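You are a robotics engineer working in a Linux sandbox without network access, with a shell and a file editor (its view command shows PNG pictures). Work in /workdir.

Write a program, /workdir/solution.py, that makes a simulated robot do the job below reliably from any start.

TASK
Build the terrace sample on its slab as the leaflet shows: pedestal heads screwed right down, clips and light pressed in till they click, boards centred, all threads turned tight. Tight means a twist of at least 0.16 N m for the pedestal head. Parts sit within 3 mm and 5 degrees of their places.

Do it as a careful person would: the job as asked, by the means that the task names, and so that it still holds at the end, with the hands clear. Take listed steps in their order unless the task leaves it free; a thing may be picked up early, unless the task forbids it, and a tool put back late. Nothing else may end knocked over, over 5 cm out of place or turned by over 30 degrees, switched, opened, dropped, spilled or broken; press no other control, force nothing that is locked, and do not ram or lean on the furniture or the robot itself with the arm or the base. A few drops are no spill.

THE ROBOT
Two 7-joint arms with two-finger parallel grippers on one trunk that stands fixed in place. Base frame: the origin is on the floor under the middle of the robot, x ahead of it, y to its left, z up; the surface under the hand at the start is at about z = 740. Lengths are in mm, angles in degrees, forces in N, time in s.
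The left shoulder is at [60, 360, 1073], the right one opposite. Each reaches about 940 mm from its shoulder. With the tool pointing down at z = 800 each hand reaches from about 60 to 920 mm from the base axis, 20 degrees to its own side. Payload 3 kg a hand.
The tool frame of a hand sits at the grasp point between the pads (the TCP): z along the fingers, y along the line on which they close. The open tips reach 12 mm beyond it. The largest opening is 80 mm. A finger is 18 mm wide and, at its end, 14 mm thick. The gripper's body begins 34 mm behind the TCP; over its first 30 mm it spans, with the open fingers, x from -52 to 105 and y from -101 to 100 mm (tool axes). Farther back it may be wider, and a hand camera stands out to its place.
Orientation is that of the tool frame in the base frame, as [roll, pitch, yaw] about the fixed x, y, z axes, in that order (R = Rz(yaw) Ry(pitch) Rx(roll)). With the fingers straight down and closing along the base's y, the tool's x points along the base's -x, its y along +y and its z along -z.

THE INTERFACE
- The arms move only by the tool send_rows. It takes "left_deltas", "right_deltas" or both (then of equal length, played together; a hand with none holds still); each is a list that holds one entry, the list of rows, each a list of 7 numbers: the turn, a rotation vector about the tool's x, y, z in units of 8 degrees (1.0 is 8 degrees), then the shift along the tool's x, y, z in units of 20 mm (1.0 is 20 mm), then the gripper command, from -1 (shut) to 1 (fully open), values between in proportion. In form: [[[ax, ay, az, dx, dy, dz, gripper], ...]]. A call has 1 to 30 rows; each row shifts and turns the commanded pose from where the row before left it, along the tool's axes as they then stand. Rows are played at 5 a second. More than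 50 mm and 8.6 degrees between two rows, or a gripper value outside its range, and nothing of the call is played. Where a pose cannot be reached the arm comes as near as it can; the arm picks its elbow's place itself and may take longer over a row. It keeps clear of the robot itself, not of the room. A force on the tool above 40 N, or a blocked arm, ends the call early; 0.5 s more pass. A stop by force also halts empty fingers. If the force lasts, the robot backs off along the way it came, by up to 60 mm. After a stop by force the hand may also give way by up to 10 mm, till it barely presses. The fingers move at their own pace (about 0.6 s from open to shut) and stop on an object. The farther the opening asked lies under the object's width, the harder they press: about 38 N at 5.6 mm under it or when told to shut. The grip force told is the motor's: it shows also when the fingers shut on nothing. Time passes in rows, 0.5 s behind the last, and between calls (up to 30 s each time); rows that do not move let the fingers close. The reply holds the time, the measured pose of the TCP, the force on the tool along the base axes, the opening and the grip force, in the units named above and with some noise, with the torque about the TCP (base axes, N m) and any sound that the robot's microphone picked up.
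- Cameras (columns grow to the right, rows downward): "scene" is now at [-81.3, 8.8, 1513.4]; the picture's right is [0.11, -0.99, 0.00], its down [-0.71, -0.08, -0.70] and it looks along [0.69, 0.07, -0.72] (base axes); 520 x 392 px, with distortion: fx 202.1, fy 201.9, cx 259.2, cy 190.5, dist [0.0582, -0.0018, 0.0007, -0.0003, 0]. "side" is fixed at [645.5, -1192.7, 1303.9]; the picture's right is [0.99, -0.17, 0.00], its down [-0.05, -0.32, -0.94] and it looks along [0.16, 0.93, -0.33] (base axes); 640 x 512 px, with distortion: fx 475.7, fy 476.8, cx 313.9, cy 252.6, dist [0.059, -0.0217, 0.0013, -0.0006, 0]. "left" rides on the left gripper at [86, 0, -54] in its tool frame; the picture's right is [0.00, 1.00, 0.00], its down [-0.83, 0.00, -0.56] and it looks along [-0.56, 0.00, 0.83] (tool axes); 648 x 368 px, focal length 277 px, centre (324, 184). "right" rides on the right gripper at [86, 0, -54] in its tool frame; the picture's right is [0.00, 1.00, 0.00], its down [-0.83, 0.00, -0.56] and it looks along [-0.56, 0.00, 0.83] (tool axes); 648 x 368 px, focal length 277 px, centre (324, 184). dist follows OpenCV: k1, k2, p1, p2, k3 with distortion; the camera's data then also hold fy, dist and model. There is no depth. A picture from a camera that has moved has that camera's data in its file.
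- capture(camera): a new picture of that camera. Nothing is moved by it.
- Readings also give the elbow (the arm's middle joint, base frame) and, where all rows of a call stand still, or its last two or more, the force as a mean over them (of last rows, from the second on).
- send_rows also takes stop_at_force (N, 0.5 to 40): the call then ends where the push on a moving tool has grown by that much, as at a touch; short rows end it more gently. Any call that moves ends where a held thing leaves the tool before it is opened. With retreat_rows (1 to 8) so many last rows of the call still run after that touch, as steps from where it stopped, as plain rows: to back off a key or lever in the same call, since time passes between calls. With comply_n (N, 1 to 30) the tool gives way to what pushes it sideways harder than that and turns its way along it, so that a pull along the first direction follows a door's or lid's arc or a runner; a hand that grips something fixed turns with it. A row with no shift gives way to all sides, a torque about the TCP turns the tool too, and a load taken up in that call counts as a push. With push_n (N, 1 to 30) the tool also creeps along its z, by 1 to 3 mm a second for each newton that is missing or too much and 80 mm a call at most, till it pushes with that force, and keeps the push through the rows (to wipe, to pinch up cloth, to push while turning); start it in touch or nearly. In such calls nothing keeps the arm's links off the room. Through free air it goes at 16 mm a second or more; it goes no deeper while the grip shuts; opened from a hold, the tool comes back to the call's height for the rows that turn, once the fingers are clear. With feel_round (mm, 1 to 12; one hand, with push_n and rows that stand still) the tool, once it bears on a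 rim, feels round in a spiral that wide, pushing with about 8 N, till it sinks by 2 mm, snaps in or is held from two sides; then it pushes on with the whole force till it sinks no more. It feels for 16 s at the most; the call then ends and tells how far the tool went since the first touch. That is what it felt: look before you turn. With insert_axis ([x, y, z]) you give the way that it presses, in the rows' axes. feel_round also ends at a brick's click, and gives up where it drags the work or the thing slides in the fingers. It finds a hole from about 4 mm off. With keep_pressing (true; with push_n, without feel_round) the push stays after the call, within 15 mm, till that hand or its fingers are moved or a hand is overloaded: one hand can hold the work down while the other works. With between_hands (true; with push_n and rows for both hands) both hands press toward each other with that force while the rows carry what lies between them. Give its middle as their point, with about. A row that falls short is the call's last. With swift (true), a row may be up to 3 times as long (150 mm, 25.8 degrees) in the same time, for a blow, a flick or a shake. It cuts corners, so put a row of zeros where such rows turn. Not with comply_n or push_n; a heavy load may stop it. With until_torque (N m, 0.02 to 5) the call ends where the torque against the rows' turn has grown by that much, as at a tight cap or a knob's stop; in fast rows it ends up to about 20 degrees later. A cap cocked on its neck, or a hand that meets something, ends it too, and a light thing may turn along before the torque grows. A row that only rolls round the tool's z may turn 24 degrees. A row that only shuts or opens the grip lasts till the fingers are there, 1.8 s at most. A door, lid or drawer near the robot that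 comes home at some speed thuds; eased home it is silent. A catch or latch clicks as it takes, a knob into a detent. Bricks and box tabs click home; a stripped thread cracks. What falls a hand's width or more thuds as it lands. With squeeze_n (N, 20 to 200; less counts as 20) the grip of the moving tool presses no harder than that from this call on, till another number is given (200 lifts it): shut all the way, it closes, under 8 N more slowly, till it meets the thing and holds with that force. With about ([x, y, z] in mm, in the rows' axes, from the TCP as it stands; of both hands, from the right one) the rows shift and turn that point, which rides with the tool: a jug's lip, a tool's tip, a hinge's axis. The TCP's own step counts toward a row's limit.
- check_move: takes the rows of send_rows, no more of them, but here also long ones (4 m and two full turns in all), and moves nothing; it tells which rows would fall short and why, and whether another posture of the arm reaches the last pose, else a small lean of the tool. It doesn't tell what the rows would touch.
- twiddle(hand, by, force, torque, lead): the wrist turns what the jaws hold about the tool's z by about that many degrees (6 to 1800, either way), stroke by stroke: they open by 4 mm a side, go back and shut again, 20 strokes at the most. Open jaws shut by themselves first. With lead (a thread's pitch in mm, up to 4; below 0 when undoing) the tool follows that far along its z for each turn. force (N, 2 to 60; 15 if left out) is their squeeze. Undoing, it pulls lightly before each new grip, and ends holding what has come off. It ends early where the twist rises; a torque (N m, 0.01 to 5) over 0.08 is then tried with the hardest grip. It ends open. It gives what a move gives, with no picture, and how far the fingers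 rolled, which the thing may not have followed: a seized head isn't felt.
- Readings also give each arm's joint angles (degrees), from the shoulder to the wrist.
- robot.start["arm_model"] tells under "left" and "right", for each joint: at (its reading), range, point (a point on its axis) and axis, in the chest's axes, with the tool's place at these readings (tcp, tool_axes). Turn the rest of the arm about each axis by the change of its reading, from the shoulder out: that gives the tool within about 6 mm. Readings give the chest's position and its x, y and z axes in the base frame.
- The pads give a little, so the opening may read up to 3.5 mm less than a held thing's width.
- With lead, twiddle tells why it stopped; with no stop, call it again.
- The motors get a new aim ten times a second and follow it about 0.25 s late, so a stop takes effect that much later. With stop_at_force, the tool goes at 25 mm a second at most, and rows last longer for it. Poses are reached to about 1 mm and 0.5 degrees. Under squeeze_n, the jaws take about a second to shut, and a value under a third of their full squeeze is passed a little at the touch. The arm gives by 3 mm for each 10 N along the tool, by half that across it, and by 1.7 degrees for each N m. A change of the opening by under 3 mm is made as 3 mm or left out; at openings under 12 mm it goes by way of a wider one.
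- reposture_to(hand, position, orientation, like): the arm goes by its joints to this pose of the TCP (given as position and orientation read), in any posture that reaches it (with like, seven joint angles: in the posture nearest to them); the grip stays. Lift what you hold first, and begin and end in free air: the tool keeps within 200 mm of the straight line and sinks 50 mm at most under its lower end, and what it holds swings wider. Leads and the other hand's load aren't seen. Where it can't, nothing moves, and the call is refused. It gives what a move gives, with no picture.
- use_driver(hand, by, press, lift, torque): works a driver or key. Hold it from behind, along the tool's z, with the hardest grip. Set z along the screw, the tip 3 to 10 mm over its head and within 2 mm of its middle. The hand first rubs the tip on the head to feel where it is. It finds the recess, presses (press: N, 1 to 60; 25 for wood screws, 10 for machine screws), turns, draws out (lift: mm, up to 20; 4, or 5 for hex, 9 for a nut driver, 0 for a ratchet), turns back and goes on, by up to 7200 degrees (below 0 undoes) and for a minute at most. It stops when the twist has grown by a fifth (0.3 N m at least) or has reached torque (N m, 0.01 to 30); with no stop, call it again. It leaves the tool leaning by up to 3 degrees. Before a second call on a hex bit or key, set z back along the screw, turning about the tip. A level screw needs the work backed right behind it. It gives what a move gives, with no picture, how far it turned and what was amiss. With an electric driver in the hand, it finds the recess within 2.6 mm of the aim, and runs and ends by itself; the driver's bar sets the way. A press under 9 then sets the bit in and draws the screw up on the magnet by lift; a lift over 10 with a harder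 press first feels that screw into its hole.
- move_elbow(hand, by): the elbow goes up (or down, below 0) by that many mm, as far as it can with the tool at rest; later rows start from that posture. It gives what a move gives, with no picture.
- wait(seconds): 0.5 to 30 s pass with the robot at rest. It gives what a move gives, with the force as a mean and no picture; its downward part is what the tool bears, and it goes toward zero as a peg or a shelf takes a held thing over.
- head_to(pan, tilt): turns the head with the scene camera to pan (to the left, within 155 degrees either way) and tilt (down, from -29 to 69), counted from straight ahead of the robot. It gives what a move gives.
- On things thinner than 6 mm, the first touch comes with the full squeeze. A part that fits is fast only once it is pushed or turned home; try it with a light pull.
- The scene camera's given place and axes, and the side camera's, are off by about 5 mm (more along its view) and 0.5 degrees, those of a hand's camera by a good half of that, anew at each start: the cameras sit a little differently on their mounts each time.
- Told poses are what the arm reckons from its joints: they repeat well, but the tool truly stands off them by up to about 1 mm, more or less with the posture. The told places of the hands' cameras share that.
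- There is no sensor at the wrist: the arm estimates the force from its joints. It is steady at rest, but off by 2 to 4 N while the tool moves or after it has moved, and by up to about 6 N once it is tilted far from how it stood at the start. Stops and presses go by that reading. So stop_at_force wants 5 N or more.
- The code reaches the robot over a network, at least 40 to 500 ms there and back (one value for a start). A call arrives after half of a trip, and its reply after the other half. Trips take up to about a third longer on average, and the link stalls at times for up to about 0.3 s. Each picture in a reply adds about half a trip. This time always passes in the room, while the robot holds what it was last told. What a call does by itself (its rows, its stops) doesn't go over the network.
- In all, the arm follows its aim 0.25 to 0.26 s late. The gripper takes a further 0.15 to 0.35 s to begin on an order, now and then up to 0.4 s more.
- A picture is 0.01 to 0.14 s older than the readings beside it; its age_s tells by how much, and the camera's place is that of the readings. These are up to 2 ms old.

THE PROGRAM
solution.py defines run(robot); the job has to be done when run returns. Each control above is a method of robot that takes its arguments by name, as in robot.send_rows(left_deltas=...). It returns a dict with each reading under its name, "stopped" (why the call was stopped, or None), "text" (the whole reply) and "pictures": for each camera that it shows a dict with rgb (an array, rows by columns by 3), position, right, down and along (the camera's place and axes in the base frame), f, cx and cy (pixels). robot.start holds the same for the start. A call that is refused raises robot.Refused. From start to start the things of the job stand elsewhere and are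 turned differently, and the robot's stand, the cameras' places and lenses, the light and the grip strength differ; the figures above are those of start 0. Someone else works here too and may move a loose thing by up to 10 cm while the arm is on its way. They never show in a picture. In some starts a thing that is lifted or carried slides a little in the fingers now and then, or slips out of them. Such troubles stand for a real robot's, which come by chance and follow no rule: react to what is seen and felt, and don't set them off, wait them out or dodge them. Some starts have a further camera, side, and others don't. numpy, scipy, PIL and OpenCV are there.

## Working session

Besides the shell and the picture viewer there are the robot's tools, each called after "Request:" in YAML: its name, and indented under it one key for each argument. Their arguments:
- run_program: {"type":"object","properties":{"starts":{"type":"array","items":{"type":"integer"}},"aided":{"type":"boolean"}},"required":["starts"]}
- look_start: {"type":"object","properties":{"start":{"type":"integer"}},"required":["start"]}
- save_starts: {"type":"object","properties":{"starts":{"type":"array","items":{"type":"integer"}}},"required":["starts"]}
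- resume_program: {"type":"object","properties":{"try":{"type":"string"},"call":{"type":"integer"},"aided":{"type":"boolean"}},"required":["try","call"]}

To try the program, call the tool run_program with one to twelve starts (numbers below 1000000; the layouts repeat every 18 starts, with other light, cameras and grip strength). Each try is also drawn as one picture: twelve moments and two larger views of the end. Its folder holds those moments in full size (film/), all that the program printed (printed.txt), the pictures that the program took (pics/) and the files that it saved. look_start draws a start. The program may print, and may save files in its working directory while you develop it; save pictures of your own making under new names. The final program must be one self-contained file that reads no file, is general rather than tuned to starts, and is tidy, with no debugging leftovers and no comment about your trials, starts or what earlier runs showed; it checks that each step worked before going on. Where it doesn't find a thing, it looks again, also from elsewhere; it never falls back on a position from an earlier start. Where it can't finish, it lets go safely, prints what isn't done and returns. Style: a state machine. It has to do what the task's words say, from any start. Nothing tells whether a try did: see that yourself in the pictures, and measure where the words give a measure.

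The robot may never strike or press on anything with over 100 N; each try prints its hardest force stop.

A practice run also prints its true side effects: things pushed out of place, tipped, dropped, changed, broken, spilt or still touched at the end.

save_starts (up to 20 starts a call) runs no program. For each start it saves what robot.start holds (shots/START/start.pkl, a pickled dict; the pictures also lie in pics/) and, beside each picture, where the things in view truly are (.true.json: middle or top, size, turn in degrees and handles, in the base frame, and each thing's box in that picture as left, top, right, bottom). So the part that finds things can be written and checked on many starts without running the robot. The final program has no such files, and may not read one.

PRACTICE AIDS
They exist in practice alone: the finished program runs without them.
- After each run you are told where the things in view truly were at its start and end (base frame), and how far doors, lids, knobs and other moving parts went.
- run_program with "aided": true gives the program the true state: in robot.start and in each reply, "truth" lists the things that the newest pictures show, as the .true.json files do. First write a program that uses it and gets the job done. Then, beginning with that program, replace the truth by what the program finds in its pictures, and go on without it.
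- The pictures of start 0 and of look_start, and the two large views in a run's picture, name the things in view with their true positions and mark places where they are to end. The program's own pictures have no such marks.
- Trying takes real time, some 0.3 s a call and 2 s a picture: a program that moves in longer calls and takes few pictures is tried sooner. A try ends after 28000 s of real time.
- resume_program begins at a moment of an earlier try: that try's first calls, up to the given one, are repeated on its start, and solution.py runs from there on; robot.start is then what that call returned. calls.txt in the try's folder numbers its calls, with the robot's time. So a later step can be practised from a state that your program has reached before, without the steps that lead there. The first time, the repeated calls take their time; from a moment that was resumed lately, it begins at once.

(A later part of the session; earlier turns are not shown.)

```bash
cd /workdir && ls && wc -l dev/p*.py && cat dev/build.py && cat dev/ed.py
```

```text
__pycache__
dev
dev_012
dev_013
dev_021
dev_026
dev_030
dev_039
dev_041
dev_046
dev_052
dev_058
dev_065
dev_068
pics
runs
shots
solution.py
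solution_036.py
solution_039.py
solution_041.py
solution_046.py
solution_058.py
solution_065.py
solution_068.py
start0
tmp
    86 dev/p1_geometry.py
   269 dev/p2_parts.py
   328 dev/p3_vision.py
   197 dev/p4_arms.py
   312 dev/p5_world.py
   830 dev/p6_job.py
    14 dev/picload.py
  2036 total
import os, sys, glob, pickle, zlib, base64
# build.py final | dev [STOP expression] | resume RUN CALL STATE [STOP expression]
src = ''.join(open(f).read() for f in sorted(glob.glob('/workdir/dev/p[0-9]_*.py')))
mode = sys.argv[1]; out = '/workdir/solution.py'
if mode != 'final':
    resume = None; rest = sys.argv[2:]
    if mode == 'resume':
        saves = pickle.load(open(f'/workdir/runs/{rest[0]}/saves.pkl', 'rb')); key = int(rest[1]), rest[2]
        resume = base64.b64encode(zlib.compress(pickle.dumps((*key, saves[key])))).decode(); rest = rest[3:]
    src += open('/workdir/dev/w_log.py').read() + f'\nDROPS = {os.environ.get("DROPS", "{}")}\nRESUME = {resume!r}\nSTOP = lambda job, state: {rest[0] if rest else False}\n'
    if mode == 'mock': out = '/workdir/tmp/mock_solution.py'
open(out, 'w').write(src); print(out, len(src.splitlines()), 'lines')
def sub(f, old, new, count=1):
    s=open(f).read(); assert s.count(old)>=1, (f, old); open(f,'w').write(s.replace(old,new,count))
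def between(f, a, b, new):
    s=open(f).read(); i=s.index(a); j=s.index(b,i); open(f,'w').write(s[:i]+new+s[j:])
G,P,V,A,W,J=[f'/workdir/dev/{n}.py' for n in('p1_geometry','p2_parts','p3_vision','p4_arms','p5_world','p6_job')]
```

```bash
cd /workdir && cat dev/p5_world.py
```

```text
# ---------------------------------------------------------------- what is where

class World:
    """The slab, the parts seen so far and the room between them."""

    def __init__(self):
        self.slab = self.slab_home = None
        self.parts = []
        self.table = TABLE_Z

    def loose(self, *kinds):
        return [part for part in self.parts if part.kind in kinds and part.bearer is None]

    @property
    def mounted(self):
        return [part for part in self.parts if part.bearer is self.slab]

    def obstacles(self, *but):
        """Points on all things that are not in a hand."""
        return np.vstack([np.zeros((0, 3))] + [part.skin for part in self.parts
                                               if part not in but and not isinstance(part.bearer, Arm)])

    def room(self, tool, opening, obstacles):
        """The least distance between the gripper and anything that it could meet on its way down to that pose."""
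        boxes = gripper_boxes(opening)
        lowest = lowest_point(tool, opening)
        if lowest < self.table + 0.9 or self.meets_leaflet(tool, boxes):
            return -math.inf
        near = obstacles[(obstacles[:, 2] > lowest - 0.9) & (np.hypot(*(obstacles - tool[:3, 3])[:, :2].T) < 240)]
        points = apply(inverse(tool), near)[:, None]
        outside = np.maximum(boxes[..., 0] - points, points - boxes[..., 1])
        return float((np.linalg.norm(np.maximum(outside, 0), axis=2) + np.minimum(outside.max(2), 0)).min(initial=100))

    def meets_leaflet(self, tool, boxes):
        """Whether the gripper is in the space of the leaflet, which leans back behind the place where the slab stood."""
        if self.slab_home is None:
            return False
        corners = apply(tool, [corner for box in boxes[FINGER_BOXES.stop:] for corner in itertools.product(*box)])
        x, y, z = (corners - self.slab_home[:3, 3]).T
        return bool(((x > 165 + 0.58 * z) & (abs(y) < 225)).any())

    def ceiling(self, start, goal):
        """The height of the tallest thing that a hand passes between two points."""
        points, way = self.obstacles(), (goal - start)[:2]
        along = np.clip((points - start)[:, :2] @ way / max(way @ way, 1e-6), 0, 1)
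        near = np.linalg.norm((points - start)[:, :2] - along[:, None] * way, axis=1) < 140
        return points[near, 2].max(initial=self.table + HEAD.size[2])

    def track(self, shot):
        """Bring the slab's pose up to date, if possible without the boards, which slide. Tells if it was seen."""
        riders = [part for part in self.mounted if part.kind not in (*BOARDS, LIGHT)]
        self.slab.pose = shift(z=self.table - self.slab.at[2]) @ self.slab.pose
        result = fit([shot], self.slab, self.parts, (4, 4, 0.6, 0, 0, 1.2), 8, riders)
        if not result.good and any(part.kind in BOARDS and isinstance(part.bearer, Arm) for part in self.parts):
            result = fit([shot], self.slab, self.parts, (4, 2, 0.6, 0, 0, 1.2), 8, self.mounted)    # little else shows
        if not result.good:
            for place in spot(shot, SLAB, self.table)[:2]:
                before, self.slab.pose = self.slab.pose, place
                result = fit([shot], self.slab, self.parts, (6, 6, 0.6, 0, 0, 2), 10, riders)
                self.slab.pose = before
                if result.good and result.count > 60:
                    break
            else:
                return False
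        self.slab.pose = result.pose
        return True

    def refit(self, shot, part, reach=8):
        """Fit a part that lies flat. A joist's holes repeat, so it is tried at several places along its length."""
        slack = (5, 5, 0.2, 0, 0, 2.5 if part.kind.period else 0)
        tries = [Part(part.kind, part.pose @ shift(x)) for x in ((0, -7, 7, -14, 14) if part.kind is JOIST else (0,))]
        others = [other for other in self.parts if other is not part]
        return max((fit([shot], trial, others, slack, reach) for trial in tries), key=lambda result: result.score)

    def refine(self, shot, part):
        """Take up the play that a mounted joist or board has on its guides."""
        if part.kind.period:
            riders = [other for other in self.mounted if other.kind.stem and part.kind in (JOIST, DRILLED)
                      and abs(other.at[2] - part.at[2] - part.kind.size[2]) < 3 and part.covers(other.at)]
            result = fit([shot], part, self.parts, (0.7 if part.kind is JOIST else 2, 0.7, 0, 0, 0, 0.4), 5, riders)
            if result.good:
                change = result.pose @ inverse(part.pose)
                for member in (part, *riders):
                    member.pose = change @ member.pose

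    def find_over(self, shot, part, place):
        """Fit a part at its place, or else as far over it as it may have come to rest."""
        others = [other for other in self.parts if other is not part]
        slack = (5 if part.kind in BOARDS else 2, 2, 0.4, 0, 0, 1.5 if part.kind.period else 0)
        results = []
        for rise in np.arange(0, part.kind.entry + 1, 3):
            results.append(fit([shot], Part(part.kind, shift(z=rise) @ place), others, slack, 10))
            if results[-1].good and norm(misplacement(part.kind, shift(z=rise) @ place, results[-1].pose)) < 2.2:
                return results[-1]
        return max(results, key=lambda result: result.score)

    def fit_in_hand(self, shot, part):
        """Where a held part is: as it was grasped, unless the picture shows that it has slid or rolled in the fingers."""
        others = [other for other in self.parts if other is not part]
        rolls, slack = [0], (0.7, 0.4, 1.2, 0.3, 0.5, 0)
        if part.kind is JOIST:
            roll = rotation_vector((part.local @ pose(axes=DOWN))[:3, :3])[0]
            rolls, slack = [0, 0.4 * roll, 0.8 * roll], (1.5, 1.5, 2, 5, 2, 0.7)
        elif part.kind.period:
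            slack = (0.5, 0.5, 1.5, 1, 2, 0.5)
        best = None
        for slide in (0, 3, 6, 9, 12):
            for roll in rolls:
                place = shift(z=-slide) @ part.pose @ shift(z=17) @ spin("x", roll) @ shift(z=-17)
                result = fit([shot], Part(part.kind, place), others, slack, 14)
                if best is None or result.share > best.share + 0.03:
                    best = result
            if best.share > 0.8:
                break
        return best.pose if best.share > 0.45 else part.pose

    def review(self, shot, parts):
        """Bring loose parts up to date from a picture, and forget those that should show in it but don't."""
        for part in (part for part in parts if not part.fallen):
            result = self.refit(shot, part)
            if result.good:
                part.pose = result.pose
            elif result.expected >= 20 and result.share < 0.35:
                self.parts.remove(part)

    def board_kind(self, shot, board):
        return DRILLED if fit([shot], Part(BORE, board.pose), [], (2, 2, 0, 0, 0, 0), 3).share > 0.6 else BOARD

    def runs_through(self, shot, board):
        """Whether a picture from too close to show a board's ends has wood all along the board."""
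        lines = [[(x, y, BOARD.size[2]) for x in range(-110, 111, 2) if abs(x) > 12] for y in (-14, 0, 14)]
        return (1 - shot.sample(shot.mask("wood"), apply(board.pose, lines), outside=1).max(0)).sum() <= 5

    def shows_groove(self, shot, board):
        """Whether a held board is upside down: the groove along its underside is darker than the wood beside it."""
        ys = np.arange(-24, 25)
        grid = [[(x, y, BOARD.size[2]) for y in ys] for x in range(-70, 71, 4) if abs(x) > 12]
        light = shot.sample(shot.rgb.mean(2), apply(board.pose, grid), outside=0)
        across = light[light.all(1)].sum(0)
        return across[abs(ys) <= 8].mean() < 0.93 * across[abs(ys) >= 12].mean()

    def shows_stem(self, shot, place):
        """Whether a clip with an upright one's outline is upside down: its stem then shades what is else an even top."""
        top = np.array([lathe(None, (radius, CLIP.size[2])).points for radius in (3, 4.5)])
        light = shot.sample(cv2.GaussianBlur(shot.rgb.mean(2), (0, 0), 0.7), apply(place, top), outside=0)
        return light.std() >= 0.13 * light.mean()

    def settle(self, shot, kind, place):
        """Where a thing spotted on the table truly is, if the line of sight meets the slab or the holder first."""
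        top = place[:3, 3] + UP * max(solid.top for solid in kind.solids if solid.mark)
        ray = shot.camera[:3, 3] - top
        for base in self.loose(SLAB, HOLDER):
            raised = place[:3, 3] + ray / ray[2] * (SLAB_TOP if base.kind is SLAB else HOLDER_TOP)
            if base.covers(raised):
                return pose(raised, place[:3, :3])
        return place

    def scan(self, shot, *kinds):
        """Add the upright parts of these kinds that a picture shows."""
        for kind in dict.fromkeys(BOARD if kind is DRILLED else kind for kind in kinds):
            trials = [Part(kind, self.settle(shot, kind, place)) for place in spot(shot, kind, self.table)]
            results = [self.refit(shot, trial, 10 if kind is BOARD else 7) for trial in trials]
            for result in sorted((result for result in results if result.convincing), key=lambda result: -result.score):
                part, points = Part(kind, result.pose), self.obstacles()
                taken = part.covers(points[points[:, 2] > part.at[2] + 3], -3).any()
                if not taken and not (kind.stem and part.at[2] < self.table + 5):
                    part.kind = self.board_kind(shot, part) if kind is BOARD else kind
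                    self.parts.append(part)

    def fit_freely(self, shots, kind, place):
        return fit(shots, Part(kind, place), self.parts, (4, 4, 4, 8, 8, 3 if kind.period else 0), 7)

    def likely_poses(self, shots, kind, around, reach):
        if kind is BARE_JOIST:
            yield from guess_bars(shots, around, reach)
            return
        for colour in kind.colours:
            maps = [evidence(shot, colour, self.parts, self.table) for shot in shots]
            yield from guess_poses(shots, maps, kind, colour, around, reach)[:20 if kind.period else 60]

    def guesses(self, shots, guises, near, reach):
        """How a part that isn't among the known ones may lie near a point; the best fit first."""
        around = np.append(near[:2], self.table)
        results = [self.fit_freely(shots, kind, place) for kind in guises if len(shots) > 1
                   for place in self.likely_poses(shots, kind, around, reach)]
        guesses = [Part(result.kind, result.pose) for result in sorted(results, key=Fit.support, reverse=True)]
        return [guess for guess in guesses if self.has_room_for(guess)]

    def has_room_for(self, guess):
        """Whether a part can lie like that: neither in the table nor within a known joist."""
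        level = [part for part in self.parts if part.kind is JOIST and abs(guess.middle - part.middle)[2] < 12]
        return guess.skin[:, 2].min() > self.table - 4 and not any(joist.covers(guess.middle) for joist in level)

    def strips_shown(self, shots, place):
        """How much the pictures speak for a joist's strips being where that pose has them; below 0, against it."""
        result = fit(shots, Part(JOIST, place), self.parts, (1, 1, 1, 0, 0, 0), 3)
        return result.count - result.expected / 2

    def best_fit(self, shots, guess):
        """The best fit among a guess and the poses that look much like it."""
        kind, place = guess.kind, guess.pose
        if kind is CLIP and abs(place[2, 2]) > 0.8:
            upright = place if place[2, 2] > 0 else kind.turned_over(place)
            place = kind.turned_over(upright) if all(self.shows_stem(shot, upright) for shot in shots) else upright
        shifts = (0, -7, 7, -14, 14, -22, 22) if kind.period else (0,)
        return max((self.fit_freely(shots, kind, place @ shift(x)) for x in shifts), key=Fit.support)

    def stray(self, shots, guises, near):
        """The pose of such a part from close pictures, or None if it isn't there."""
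        results = (self.best_fit(shots, guess) for guise in guises for guess in self.guesses(shots, [guise], near, 70)[:1])
        result = next((result for result in results if result.convincing), None)
        if result is None:
            return None
        kind = result.kind
        if kind is BARE_JOIST:
            return max((result.pose, kind.turned_over(result.pose)), key=lambda place: self.strips_shown(shots, place))
        x, _, z, at = result.pose[:3].T
        if tilt(result.pose) < 10:
            level = fit(shots, Part(kind, flat(*at, heading(x))), self.parts, (4, 4, 4, 0, 0, 3 if kind.period else 0), 7)
            if level.score > result.score - 0.15:
                return level.pose
        return result.pose if kind.period else pose(at, turn("z", heading(z)) @ turn("y", tilt(result.pose)))


def slid_toward(kind, place, actual):
    """A board's place, slid along its clips toward where the board is: that much is set right later by a push."""
    return place @ shift(np.clip((inverse(place) @ actual)[0, 3], -45, 45)) if kind in BOARDS else place


def misplacement(kind, place, actual):
    """How far a part is off its place, in that place's axes."""
    return (inverse(slid_toward(kind, place, actual)) @ actual)[:3, 3]


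def lowest_point(tool, opening, boxes=slice(None)):
    return float(((gripper_boxes(opening)[boxes] * tool[2, :3, None]).min(2).sum(1)).min() + tool[2, 3])


@dataclass
class Plan:
    """Who takes which part how, and where it goes: to its seat, or to a resting place on the way."""
    cost: float
    arm: Arm
    part: Part
    hold: Hold
    turn: float
    resting_place: np.ndarray = None
    setbacks: int = 0       # how often it went wrong with the part in the hand
    fast: bool = False      # the part was felt to get tight or heard to click

    @property
    def tool(self):
        return self.part.pose @ spin("z", self.turn) @ self.hold.tool(self.part.kind.opening)

    @property
    def from_below(self):
        return isinstance(self.hold, UnderHold)

    def room(self, world, aside=0.0):
        return world.room(self.tool @ shift(y=aside), self.part.kind.opening, world.obstacles(self.part))

    def centred_tool(self, world):
        """The tool's pose for the grasp, shifted so that a finger in a narrow gap has like room on both sides."""
        spare = (self.part.kind.opening - self.part.kind.width) / 2
        aside = max((0, 0.8, -0.8, 1.6, -1.6), key=lambda aside: min(self.room(world, aside), spare - abs(aside)))
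        return self.tool @ shift(y=aside)


def best_turn(world, arm, kind, place, tool_on_part, obstacles, placing=False, leeway=0.0):
    """Of the turns that leave a part at that place as it is, the one that suits the hand: (cost, turn, rise).

    The rise is how far over its place the part has to be let go, as the fingers can't follow it down.
    """
    options = [(math.inf, 0.0, 0.0)]
    under = -lowest_point(tool_on_part, kind.opening, FINGER_BOXES)
    rises = {0, kind.drop, (under + 1.2) * (under > 0.5)} if placing else {0}
    floor = apply(place, kind.skin)[:, 2].min() + 0.7 - leeway / 2 if tilt(place) > 2.5 else -math.inf
    for angle in kind.turns:
        for rise in rises:
            tool = shift(z=rise) @ place @ spin("z", angle) @ tool_on_part
            if tilt(tool) < 180 - STEEPEST - leeway or lowest_point(tool, kind.opening, FINGER_BOXES) < floor:
                continue
            spare, swing = arm.spare_reach(tool), arm.swing(tool)
            if spare < -leeway or abs(swing) > WRIST_SWING - 12 + leeway:
                continue
            room = world.room(tool, kind.opening, obstacles)
            if room > -1 - leeway / 2:
                cost = 3 * max(0, 8 - room) + 0.5 * max(0, 15 - spare) + 0.04 * abs(swing - 25 * arm.sign) + rise
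                options.append((cost, angle, rise))
    return min(options)


def best_plan(world, arms, parts, goal):
    """The cheapest way to bring one of the parts to the goal with one hand, or None."""
    plans = []
    for part in parts:
        kind, obstacles = part.kind, world.obstacles(part)
        for arm in arms:
            for hold in sorted([*kind.holds, *kind.spare_holds * part.fallen], key=lambda hold: hold.cost):
                if plans and hold.cost > min(plan.cost for plan in plans):
                    break
                tool = hold.tool(kind.opening)
                taking, angle, _ = best_turn(world, arm, kind, part.pose, tool, np.vstack([obstacles, *part.bumps]))
                if taking < math.inf:
                    handed_on = isinstance(hold, UnderHold)
                    placing = 0 if handed_on else best_turn(world, arm, kind, goal, tool, obstacles, True)[0]
                    penalty = 15 * (len(part.misses) + part.misses.count(hold))
                    if placing < math.inf:
                        plans.append(Plan(hold.cost + taking + placing + penalty, arm, part, hold, angle))
    return min(plans, key=lambda plan: plan.cost, default=None)
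```

```bash
cd /workdir && sed -n 1,430p dev/p6_job.py
```

```text
# ---------------------------------------------------------------- the job

HOVER = 70.0            # how high over its place a part is held for a last look
CLEARANCE = 22.0        # between a travelling hand or its load and the things under it
HELD_FAST = 16.0        # N: a part that takes more to lift is caught on something
PRESS_LIMIT = 33.0      # N
PITCH, STROKE = 4.0, 250.0
TIGHT = 0.45            # N m: well over what is asked, as the reading is noisy
CENTRED = 0.9           # mm
PATIENCE = 14           # how often a state may be entered for one seat


class State(Enum):
    FIND_SLAB = auto()
    CALIBRATE = auto()
    SURVEY = auto()
    DRAW_SLAB = auto()
    CHOOSE = auto()
    SEARCH = auto()
    FIND_FALLEN = auto()
    DRAG = auto()
    TIP_OVER = auto()
    SIGHT = auto()
    GRASP = auto()
    CARRY = auto()
    TURN_OVER = auto()
    LOWER = auto()
    PRESS = auto()
    RELEASE = auto()
    SCREW = auto()
    PUSH = auto()
    CHECK = auto()
    RETURN_SLAB = auto()
    CENTRE = auto()
    RECOVER = auto()
    GIVE_UP = auto()
    PARK = auto()
    DONE = auto()


class Job:
    """The state machine. Each state is the method of its name, which returns the next state or raises Trouble."""

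    def __init__(self, robot):
        self.link = Link(robot)
        self.arms = [Arm(self.link, side) for side in ("left", "right")]
        self.world = World()
        self.seats = leaflet_steps()
        self.stage = State.FIND_SLAB    # where to go on after a setback
        self.seat = self.plan = None    # the seat being filled, and how
        self.vacated = []               # (kind, place) of the parts taken so far
        self.lost = None                # the part that fell, where it was last known to be
        self.visits = Counter()         # of each state, for each seat
        self.shot = None                # the newest picture

    def run(self):
        state = State.FIND_SLAB
        while state is not State.DONE:
            state = self.step(state)

    def step(self, state):
        ending = state in (State.GIVE_UP, State.PARK)
        self.visits[state, self.seat] += 1
        if self.visits[state, self.seat] > PATIENCE and not ending:
            return State.GIVE_UP
        try:
            return getattr(self, state.name.lower())()
        except Trouble as trouble:
            print(f"{state.name}: {trouble}")
            if ending:
                return State.PARK if state is State.GIVE_UP else State.DONE
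            self.visits[State.RECOVER, self.seat] += trouble.weight - 1
            return State.RECOVER

    # ------------------------------------------------------------ moves and looks that several states share

    def parking(self, arm):
        return pose((450, 480 * arm.sign, 1000), DOWN)

    def travel(self, arm, goal, rest=0, land=True):
        """Bring a hand to a pose, over everything that lies between. If it isn't to land, it stays that high."""
        ceiling = self.world.ceiling(arm.aim[:3, 3], goal[:3, 3]) + CLEARANCE

        def lack(tool):
            lowest = lowest_point(tool, arm.opening)
            if arm.load:
                lowest = min(lowest, apply(tool @ arm.load.local, arm.load.kind.skin)[:, 2].min())
            return max(0.0, ceiling - lowest)

        ends = [shift(z=lack(tool)) @ tool for tool in (arm.aim, goal)]
        dip = int(max(map(lack, arm.line(*ends, 45))))      # a leaning hand may reach lower while it turns
        arm.move(*(shift(z=dip) @ end for end in ends), *[goal] * land, rest=rest)

    def make_room_for(self, arm):
        for other in self.arms:
            if other is not arm and norm((other.aim - self.parking(other))[:3, 3]) > 10:
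                self.travel(other, self.parking(other))

    def unwind(self, arm):
        """Bring an empty hand to where the upper arm stands upright, and take the plain posture there."""
        self.travel(arm, pose((560, 450 * arm.sign, 1000), DOWN))
        arm.unwind()

    def viewpoint(self, arm, point, distance, axes):
        """From where to look at a point: farther off if the hand has no room at that distance. None if from nowhere."""
        for further in range(0, 200, 25):
            tool = arm.view(point, distance + further, axes)
            if tool is None or self.world.room(tool, arm.opening, self.world.obstacles()) > 10:
                return tool
        return None

    def look(self, arm, point, distance, axes=None):
        tool = self.viewpoint(arm, point, distance, arm.facing(point) if axes is None else axes)
        if tool is None:
            raise Trouble(f"the {arm.side} camera can't get a view of {np.round(point)}")
        self.make_room_for(arm)
        self.travel(arm, tool, rest=2)
        if abs(arm.read("joint angles")[2]) > WOUND_UP and not arm.load:
            self.unwind(arm)
            self.travel(arm, tool, rest=2)
        self.shot = arm.shoot()
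        return self.shot

    def nearer_arm(self, point):
        return min(self.arms, key=lambda arm: norm(point - arm.shoulder))

    def overviews(self):
        """Pictures of the table, from several places and in several turns."""
        for x, y, distance, yaw in ((730, -270, 370, 90), (730, 370, 370, -90), (690, 40, 330, 30), (600, -230, 250, 0),
                                    (840, -290, 280, 60), (840, 380, 280, -60), (690, -470, 330, 0), (690, 90, 300, -100)):
            point = np.array([x, y, self.world.table])
            yield self.look(self.nearer_arm(point), point, distance, turn("z", yaw) @ DOWN)

    def look_round(self, point, distance):
        """Pictures of a point from three sides, or from those of them that the hand gets to."""
        arm = self.nearer_arm(point)
        views = [arm.facing(point, yaw * arm.sign) for yaw in (85, -5, -95)]
        views = [axes for axes in views if self.viewpoint(arm, point, distance, axes) is not None]
        return [self.look(arm, point, distance, axes) for axes in views]

    def find_slab_again(self, arm):
        """Bring the slab's pose up to date from the newest picture, or else from a wider view."""
        if not self.world.track(self.shot) and not self.world.track(self.look(arm, self.world.slab.middle, 330)):
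            raise Trouble("the slab can't be made out")

    def lose(self, part, how):
        """Note that a part has to be found anew, and return the trouble to raise."""
        part.pass_to(None)
        self.lost = part
        self.world.parts = [other for other in self.world.parts if other is not part]
        return Trouble(f"the {part.kind.name} {how}")

    def place_of(self, seat):
        return (seat.on.part if seat.on else self.world.slab).pose @ seat.local

    @property
    def goal(self):
        return self.place_of(self.seat) if self.plan.resting_place is None else self.plan.resting_place

    # ------------------------------------------------------------ getting ready

    def find_slab(self):
        first = [arm.shoot(self.link.robot.start["pictures"][arm.side]) for arm in self.arms]
        for shot in itertools.chain(first, self.overviews()):
            for place in spot(shot, SLAB, TABLE_Z)[:2]:
                result = fit([shot], Part(SLAB, place), [], (8, 8, 0.5, 0, 0, 3))
                if result.good and result.count > 60:
                    self.world.slab = Part(SLAB, result.pose)
                    self.world.parts = [self.world.slab]
                    return State.CALIBRATE
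        raise Trouble("the slab isn't to be seen")

    def calibrate(self):
        """Find how each camera truly sits on its hand, from three views of the slab."""
        slab = self.world.slab
        for arm, height_slack in zip(self.arms, (0.6, 0.3)):
            arm.mount = np.eye(4)
            shots = [self.look(arm, slab.middle, distance, arm.facing(slab.at, yaw * arm.sign, lean))
                     for yaw, lean, distance in ((60, 10, 230), (0, 15, 300), (-60, 0, 220))]
            result = fit(shots, slab, [], (8, 8, height_slack, 0, 0, 2), 12, mount_slack=(3, 3, 4, 0.6, 0.6, 0.6))
            if result.share < 0.65:
                raise Trouble("the views of the slab don't agree")
            slab.pose, arm.mount = result.pose, result.mount
        self.world.table, self.world.slab_home = slab.at[2], slab.pose
        return State.SURVEY

    def survey(self):
        """Look over the table. Both joists are sought longest, as each has its own seat."""
        self.stage = State.SURVEY
        for number, shot in enumerate(self.overviews(), 1):
            self.world.scan(shot, *(LOOSE_KINDS if number <= 2 else self.missing_kinds()))
            if not any(kind is JOIST or number < 4 for kind in self.missing_kinds()):
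                break
        return State.DRAW_SLAB

    def studs_in_reach(self, slab_place, spare):
        hold = HEAD.holds[0].tool(HEAD.opening)
        points = [(slab_place @ seat.local @ hold)[:3, 3] for seat in self.seats if seat.kind is HEAD]
        return all(max(arm.spare_reach(pose(point, arm.facing(point))) for arm in self.arms) > spare for point in points)

    def together(self, way, rows, **options):
        """Shift both hands alike. Tells whether the move was stopped."""
        shifts = [pose(np.multiply(way, row / rows)) for row in range(1, rows + 1)]
        deltas = {f"{arm.side}_deltas": arm.rows([step @ arm.aim for step in shifts]) for arm in self.arms}
        stopped = self.link.send(**deltas, **options)
        if stopped:
            for arm in self.arms:
                arm.aim = arm.pose
        return bool(stopped)

    def draw_slab(self):
        """Draw the slab nearer by its two front pedestals, till an upright hand reaches every stud."""
        self.stage, slab = State.DRAW_SLAB, self.world.slab
        if self.studs_in_reach(slab.pose, 4):
            return State.CHOOSE
        pull = next((mm for mm in range(10, 130, 5) if self.studs_in_reach(shift(-mm) @ slab.pose, 10)), 130)
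        for arm in self.arms:
            over = slab.pose @ flat(-88, 80 * arm.sign, 90, -90 * arm.sign) @ pose(axes=DOWN)
            arm.opening = 58
            self.travel(arm, shift(y=120 * arm.sign, z=30) @ over)
            arm.move(over, rest=1)
        if self.together((0, 0, -47), 8, stop_at_force=TOUCH + 3):
            raise Trouble("a finger met a pedestal")
        for arm in self.arms:
            arm.opening = 0
        self.together((0, 0, 0), 4, squeeze_n=200)
        held = all(abs(arm.width - 41.5) < 4 for arm in self.arms)
        if held:
            self.together((-pull, 0, 0), pull // 5)
            slab.pose = shift(-pull) @ slab.pose
        for arm in self.arms:
            arm.opening = 58
        self.together((0, 0, 0), 4)
        self.together((0, 0, 60), 3)
        self.look(self.arms[1], slab.middle, 260)
        self.find_slab_again(self.arms[1])
        if not self.studs_in_reach(slab.pose, 4):
            raise Trouble("the slab didn't follow")
        return State.CHOOSE

    # ------------------------------------------------------------ fetching a part

    def choose(self):
        """Pick the next seat, and the part, hand and hold for it."""
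        self.stage, self.plan = State.CHOOSE, None
        self.seat = next((seat for seat in self.seats if seat.part is None), None)
        if self.seat is None:
            return State.RETURN_SLAB
        parts, goal = self.candidates(), self.place_of(self.seat)
        if not parts:
            return State.SEARCH
        dropped = [part for part in parts if part is self.lost]
        self.plan = best_plan(self.world, self.arms, dropped, goal) or best_plan(self.world, self.arms, parts, goal)
        if self.plan is None and self.seat.kind is not JOIST:
            self.plan = self.relay_plan(parts, goal)
        elif self.plan is None and 45 < tilt(parts[0].pose) < 135:
            return State.TIP_OVER
        hemmed_in = self.plan and len(self.plan.part.misses) >= 2 and self.plan.room(self.world) < 3
        return State.SIGHT if self.plan and not hemmed_in else State.DRAG

    def candidates(self):
        """The parts that may fill the seat. A joist goes to the seat on its own side, which an upright hand reaches."""
        parts = sorted(self.world.loose(self.seat.kind), key=lambda part: norm(part.at - self.place_of(self.seat)[:3, 3]))
        return parts[:1] if self.seat.kind is JOIST else parts

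    def resting_places(self, part):
        """Free places where a part can be put down: on the slab's middle, or where something was taken from."""
        kind, points = part.kind, self.world.obstacles(part)
        places = [self.world.slab.pose @ shift(z=SLAB_TOP)] if kind in (HEAD, PAD) else []
        places += [place for taken, place in self.vacated if taken is kind]
        for place in places:
            if not Part(kind, place).covers(points[points[:, 2] > place[2, 3] + 3], 4).any():
                yield place
        spots = [place[:3, 3] for _, place in self.vacated if place[2, 3] < self.world.table + 3 and tilt(place) < 1]
        spots = [spot for spot in spots if np.hypot(*(points - spot)[:, :2].T).min() > kind.size[0] + 20]
        slants = (0,) if kind.period else kind.tilts * part.fallen
        for slant, spot, yaw in itertools.product(slants, spots[:8], range(0, 360, 45)):
            axes = turn("z", yaw) @ turn("y", slant)
            yield pose(spot - UP * (kind.skin @ axes[2]).min(), axes)

    def relay_plan(self, parts, goal):
        """Where a part can't be brought to its seat in one go: a plan to put it down where it can be taken better."""
        for part in parts:
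            for place in self.resting_places(part):
                if best_plan(self.world, self.arms, [Part(part.kind, place)], goal):
                    plan = best_plan(self.world, self.arms, [part], place)
                    if plan:
                        plan.resting_place = place
                        return plan
        return None

    def search(self):
        world, kind = self.world, self.seat.kind
        for shot in self.overviews():
            world.review(shot, world.loose(*LOOSE_KINDS))
            world.scan(shot, *self.missing_kinds())
            if world.loose(kind):
                return State.CHOOSE
        self.lost = Part(kind, world.slab.pose)
        return State.FIND_FALLEN

    def find_fallen(self):
        """Look for a part in whatever way it lies: first where it was lost, then all over the table."""
        world, part = self.world, self.lost
        for arm in self.arms:
            arm.opening = 80    # shut fingers would hide the same spot from every side
        for x, y in (part.middle[:2], (640, -230), (800, -270), (640, 60), (640, 370), (800, 390), (700, -450)):
            part.pose = flat(x, y, world.table)
            shots = self.look_round(part.middle, 310)
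            for shot in shots[1:2]:
                world.track(shot)
                world.review(shot, world.loose(*LOOSE_KINDS))
            guesses = world.guesses(shots, part.kind.guises, part.middle, 190)
            apart = [guess for index, guess in enumerate(guesses)
                     if all(norm(guess.middle - other.middle) > 45 for other in guesses[:index])]
            if any(self.make_out(part, guess.middle) for guess in apart[:2]):
                break
        else:
            self.lost = None
            raise Trouble(f"no {part.kind.name} is to be seen", weight=5)
        miss = misplacement(part.kind, self.place_of(self.seat), part.pose)
        if self.plan and self.plan.part is part and not part.fallen and norm(miss[:2]) < 2.5:
            self.plan.resting_place = None
            part.pass_to(world.slab)
            return State.CHECK
        return State.CHOOSE

    def make_out(self, part, near):
        """See from close by how a part lies that isn't among the known ones, and add it to them if it is there."""
        guises = part.kind.guises
        for _ in range(2):
            place = self.world.stray(self.look_round(near, guises[0].view), guises, near)
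            if place is None:
                break
            expected, near = near, Part(part.kind, place).middle
            if norm(near - expected) < 15 + part.kind.size[0]:     # else not all views show it well
                part.pose = place
                self.world.parts.append(part)
                return True
        return False

    def missing_kinds(self):
        """The kinds of which fewer parts are known than the sample takes."""
        needed = [HOLDER] + [seat.kind for seat in self.seats]
        return [kind for kind in LOOSE_KINDS if sum(part.kind is kind for part in self.world.parts) < needed.count(kind)]

    def find_again(self, arm, part, axes=None):
        """Look closely at a loose part and its neighbours."""
        world, kind = self.world, part.kind
        if part.fallen:
            world.parts.remove(part)
            if not self.make_out(part, part.middle):
                raise self.lose(part, "isn't where it was")
            self.make_room_for(arm)
            return
        if axes is None and kind.period:
            axes = min((part.pose[:3, :3] @ turn("z", angle) @ DOWN for angle in kind.turns),
                       key=lambda axes: abs(arm.swing(pose(part.at, axes))))
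        shot = self.look(arm, part.middle, kind.view, axes)
        near = [other for other in world.loose(*LOOSE_KINDS) if other is not part and norm(other.at - part.at) < 150]
        world.review(shot, near)
        result = world.refit(shot, part, 12)
        part.pose = result.pose
        if not result.good:
            world.parts.remove(part)
        elif kind is BOARD:
            part.kind = world.board_kind(shot, part)
        elif kind is CLIP and part is not self.lost and world.shows_stem(shot, part.pose):
            raise self.lose(part, "stands upside down")
        world.scan(shot, *self.missing_kinds())
        if not result.good and result.share > 0.35 and not world.loose(kind):
            raise self.lose(part, "doesn't lie as it did")
        if not result.good or part.kind is not kind:
            raise Trouble(f"the {kind.name} isn't where it was")

    def way_out(self, arm, part):
        """Where to shift a part so that it can be grasped best; out to the side, where no free way is enough."""
        place, points = part.pose, self.world.obstacles(part)
        points = points[points[:, 2] > part.at[2] + 3]
        beside_slab = np.array([self.world.slab.at[0], 480 * arm.sign, part.at[2]])
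        options = [(math.inf, 34 * unit(beside_slab - part.at))]
        for angle in range(0, 360, 45):
            way = turn("z", arm.bearing(part.at) + angle)[:, 0]
            for length in (20, 45, 70):
                part.pose = pose(length * way) @ place
                if part.covers(points, 1).any() or part.middle[0] < TABLE_X[0] + 55:
                    break
                part.pose = pose((length - 9) * way) @ place
                plan = best_plan(self.world, self.arms, [part], self.place_of(self.seat))
                if plan:
                    options.append((plan.cost + length, length * way))
                    break
        part.pose = place
        return min(options, key=lambda option: option[0])[1]

    def drag(self):
        """Shift a part that can't be grasped where it lies, with the shut fingertips on its top."""
        world = self.world
        nearest = min(self.candidates(), key=lambda part: norm(part.at - self.nearer_arm(part.at).shoulder))
        part = self.plan.part if self.plan else nearest
        arm = self.nearer_arm(part.at)
        self.find_again(arm, part)
        before, way = part.at, self.way_out(arm, part)
        if part.kind is JOIST:
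            way = 22 * unit(way)    # a finger that slid on to its edge would roll it over
        for top in part.drag_points(way):
            plan = best_plan(world, [arm], [top], pose(way) @ top.pose)
            if plan:
                break
        else:
            raise Trouble(f"the {part.kind.name} is out of reach")
        arm.opening = 0
        self.travel(arm, shift(z=13) @ plan.tool)
        if arm.move(shift(z=min(-10, part.middle[2] - top.at[2])) @ plan.tool, step=2, stop_at_force=TOUCH):
            arm.move(shift(z=-9) @ arm.aim, pose(way - 9 * UP) @ arm.aim, step=4)
        arm.move(shift(z=30) @ arm.aim, step=10)
        if part.fallen:
            raise self.lose(part, "had to be shifted")
        world.parts.remove(part)
        world.scan(self.look(arm, part.middle + way, 280), *self.missing_kinds())
        if any(norm(other.at - before) < 4 for other in world.loose(part.kind)):
            raise Trouble(f"the {part.kind.name} didn't follow the fingers")
        return State.CHOOSE

    def tip_over(self):
        """Push a joist that lies on its side over by its upper edge: first from the strips' side, so they come on top."""
        world, joist = self.world, self.candidates()[0]
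        arm, across = self.nearer_arm(joist.at), unit(joist.pose[:3, 2] * (-1, -1, 0))
```

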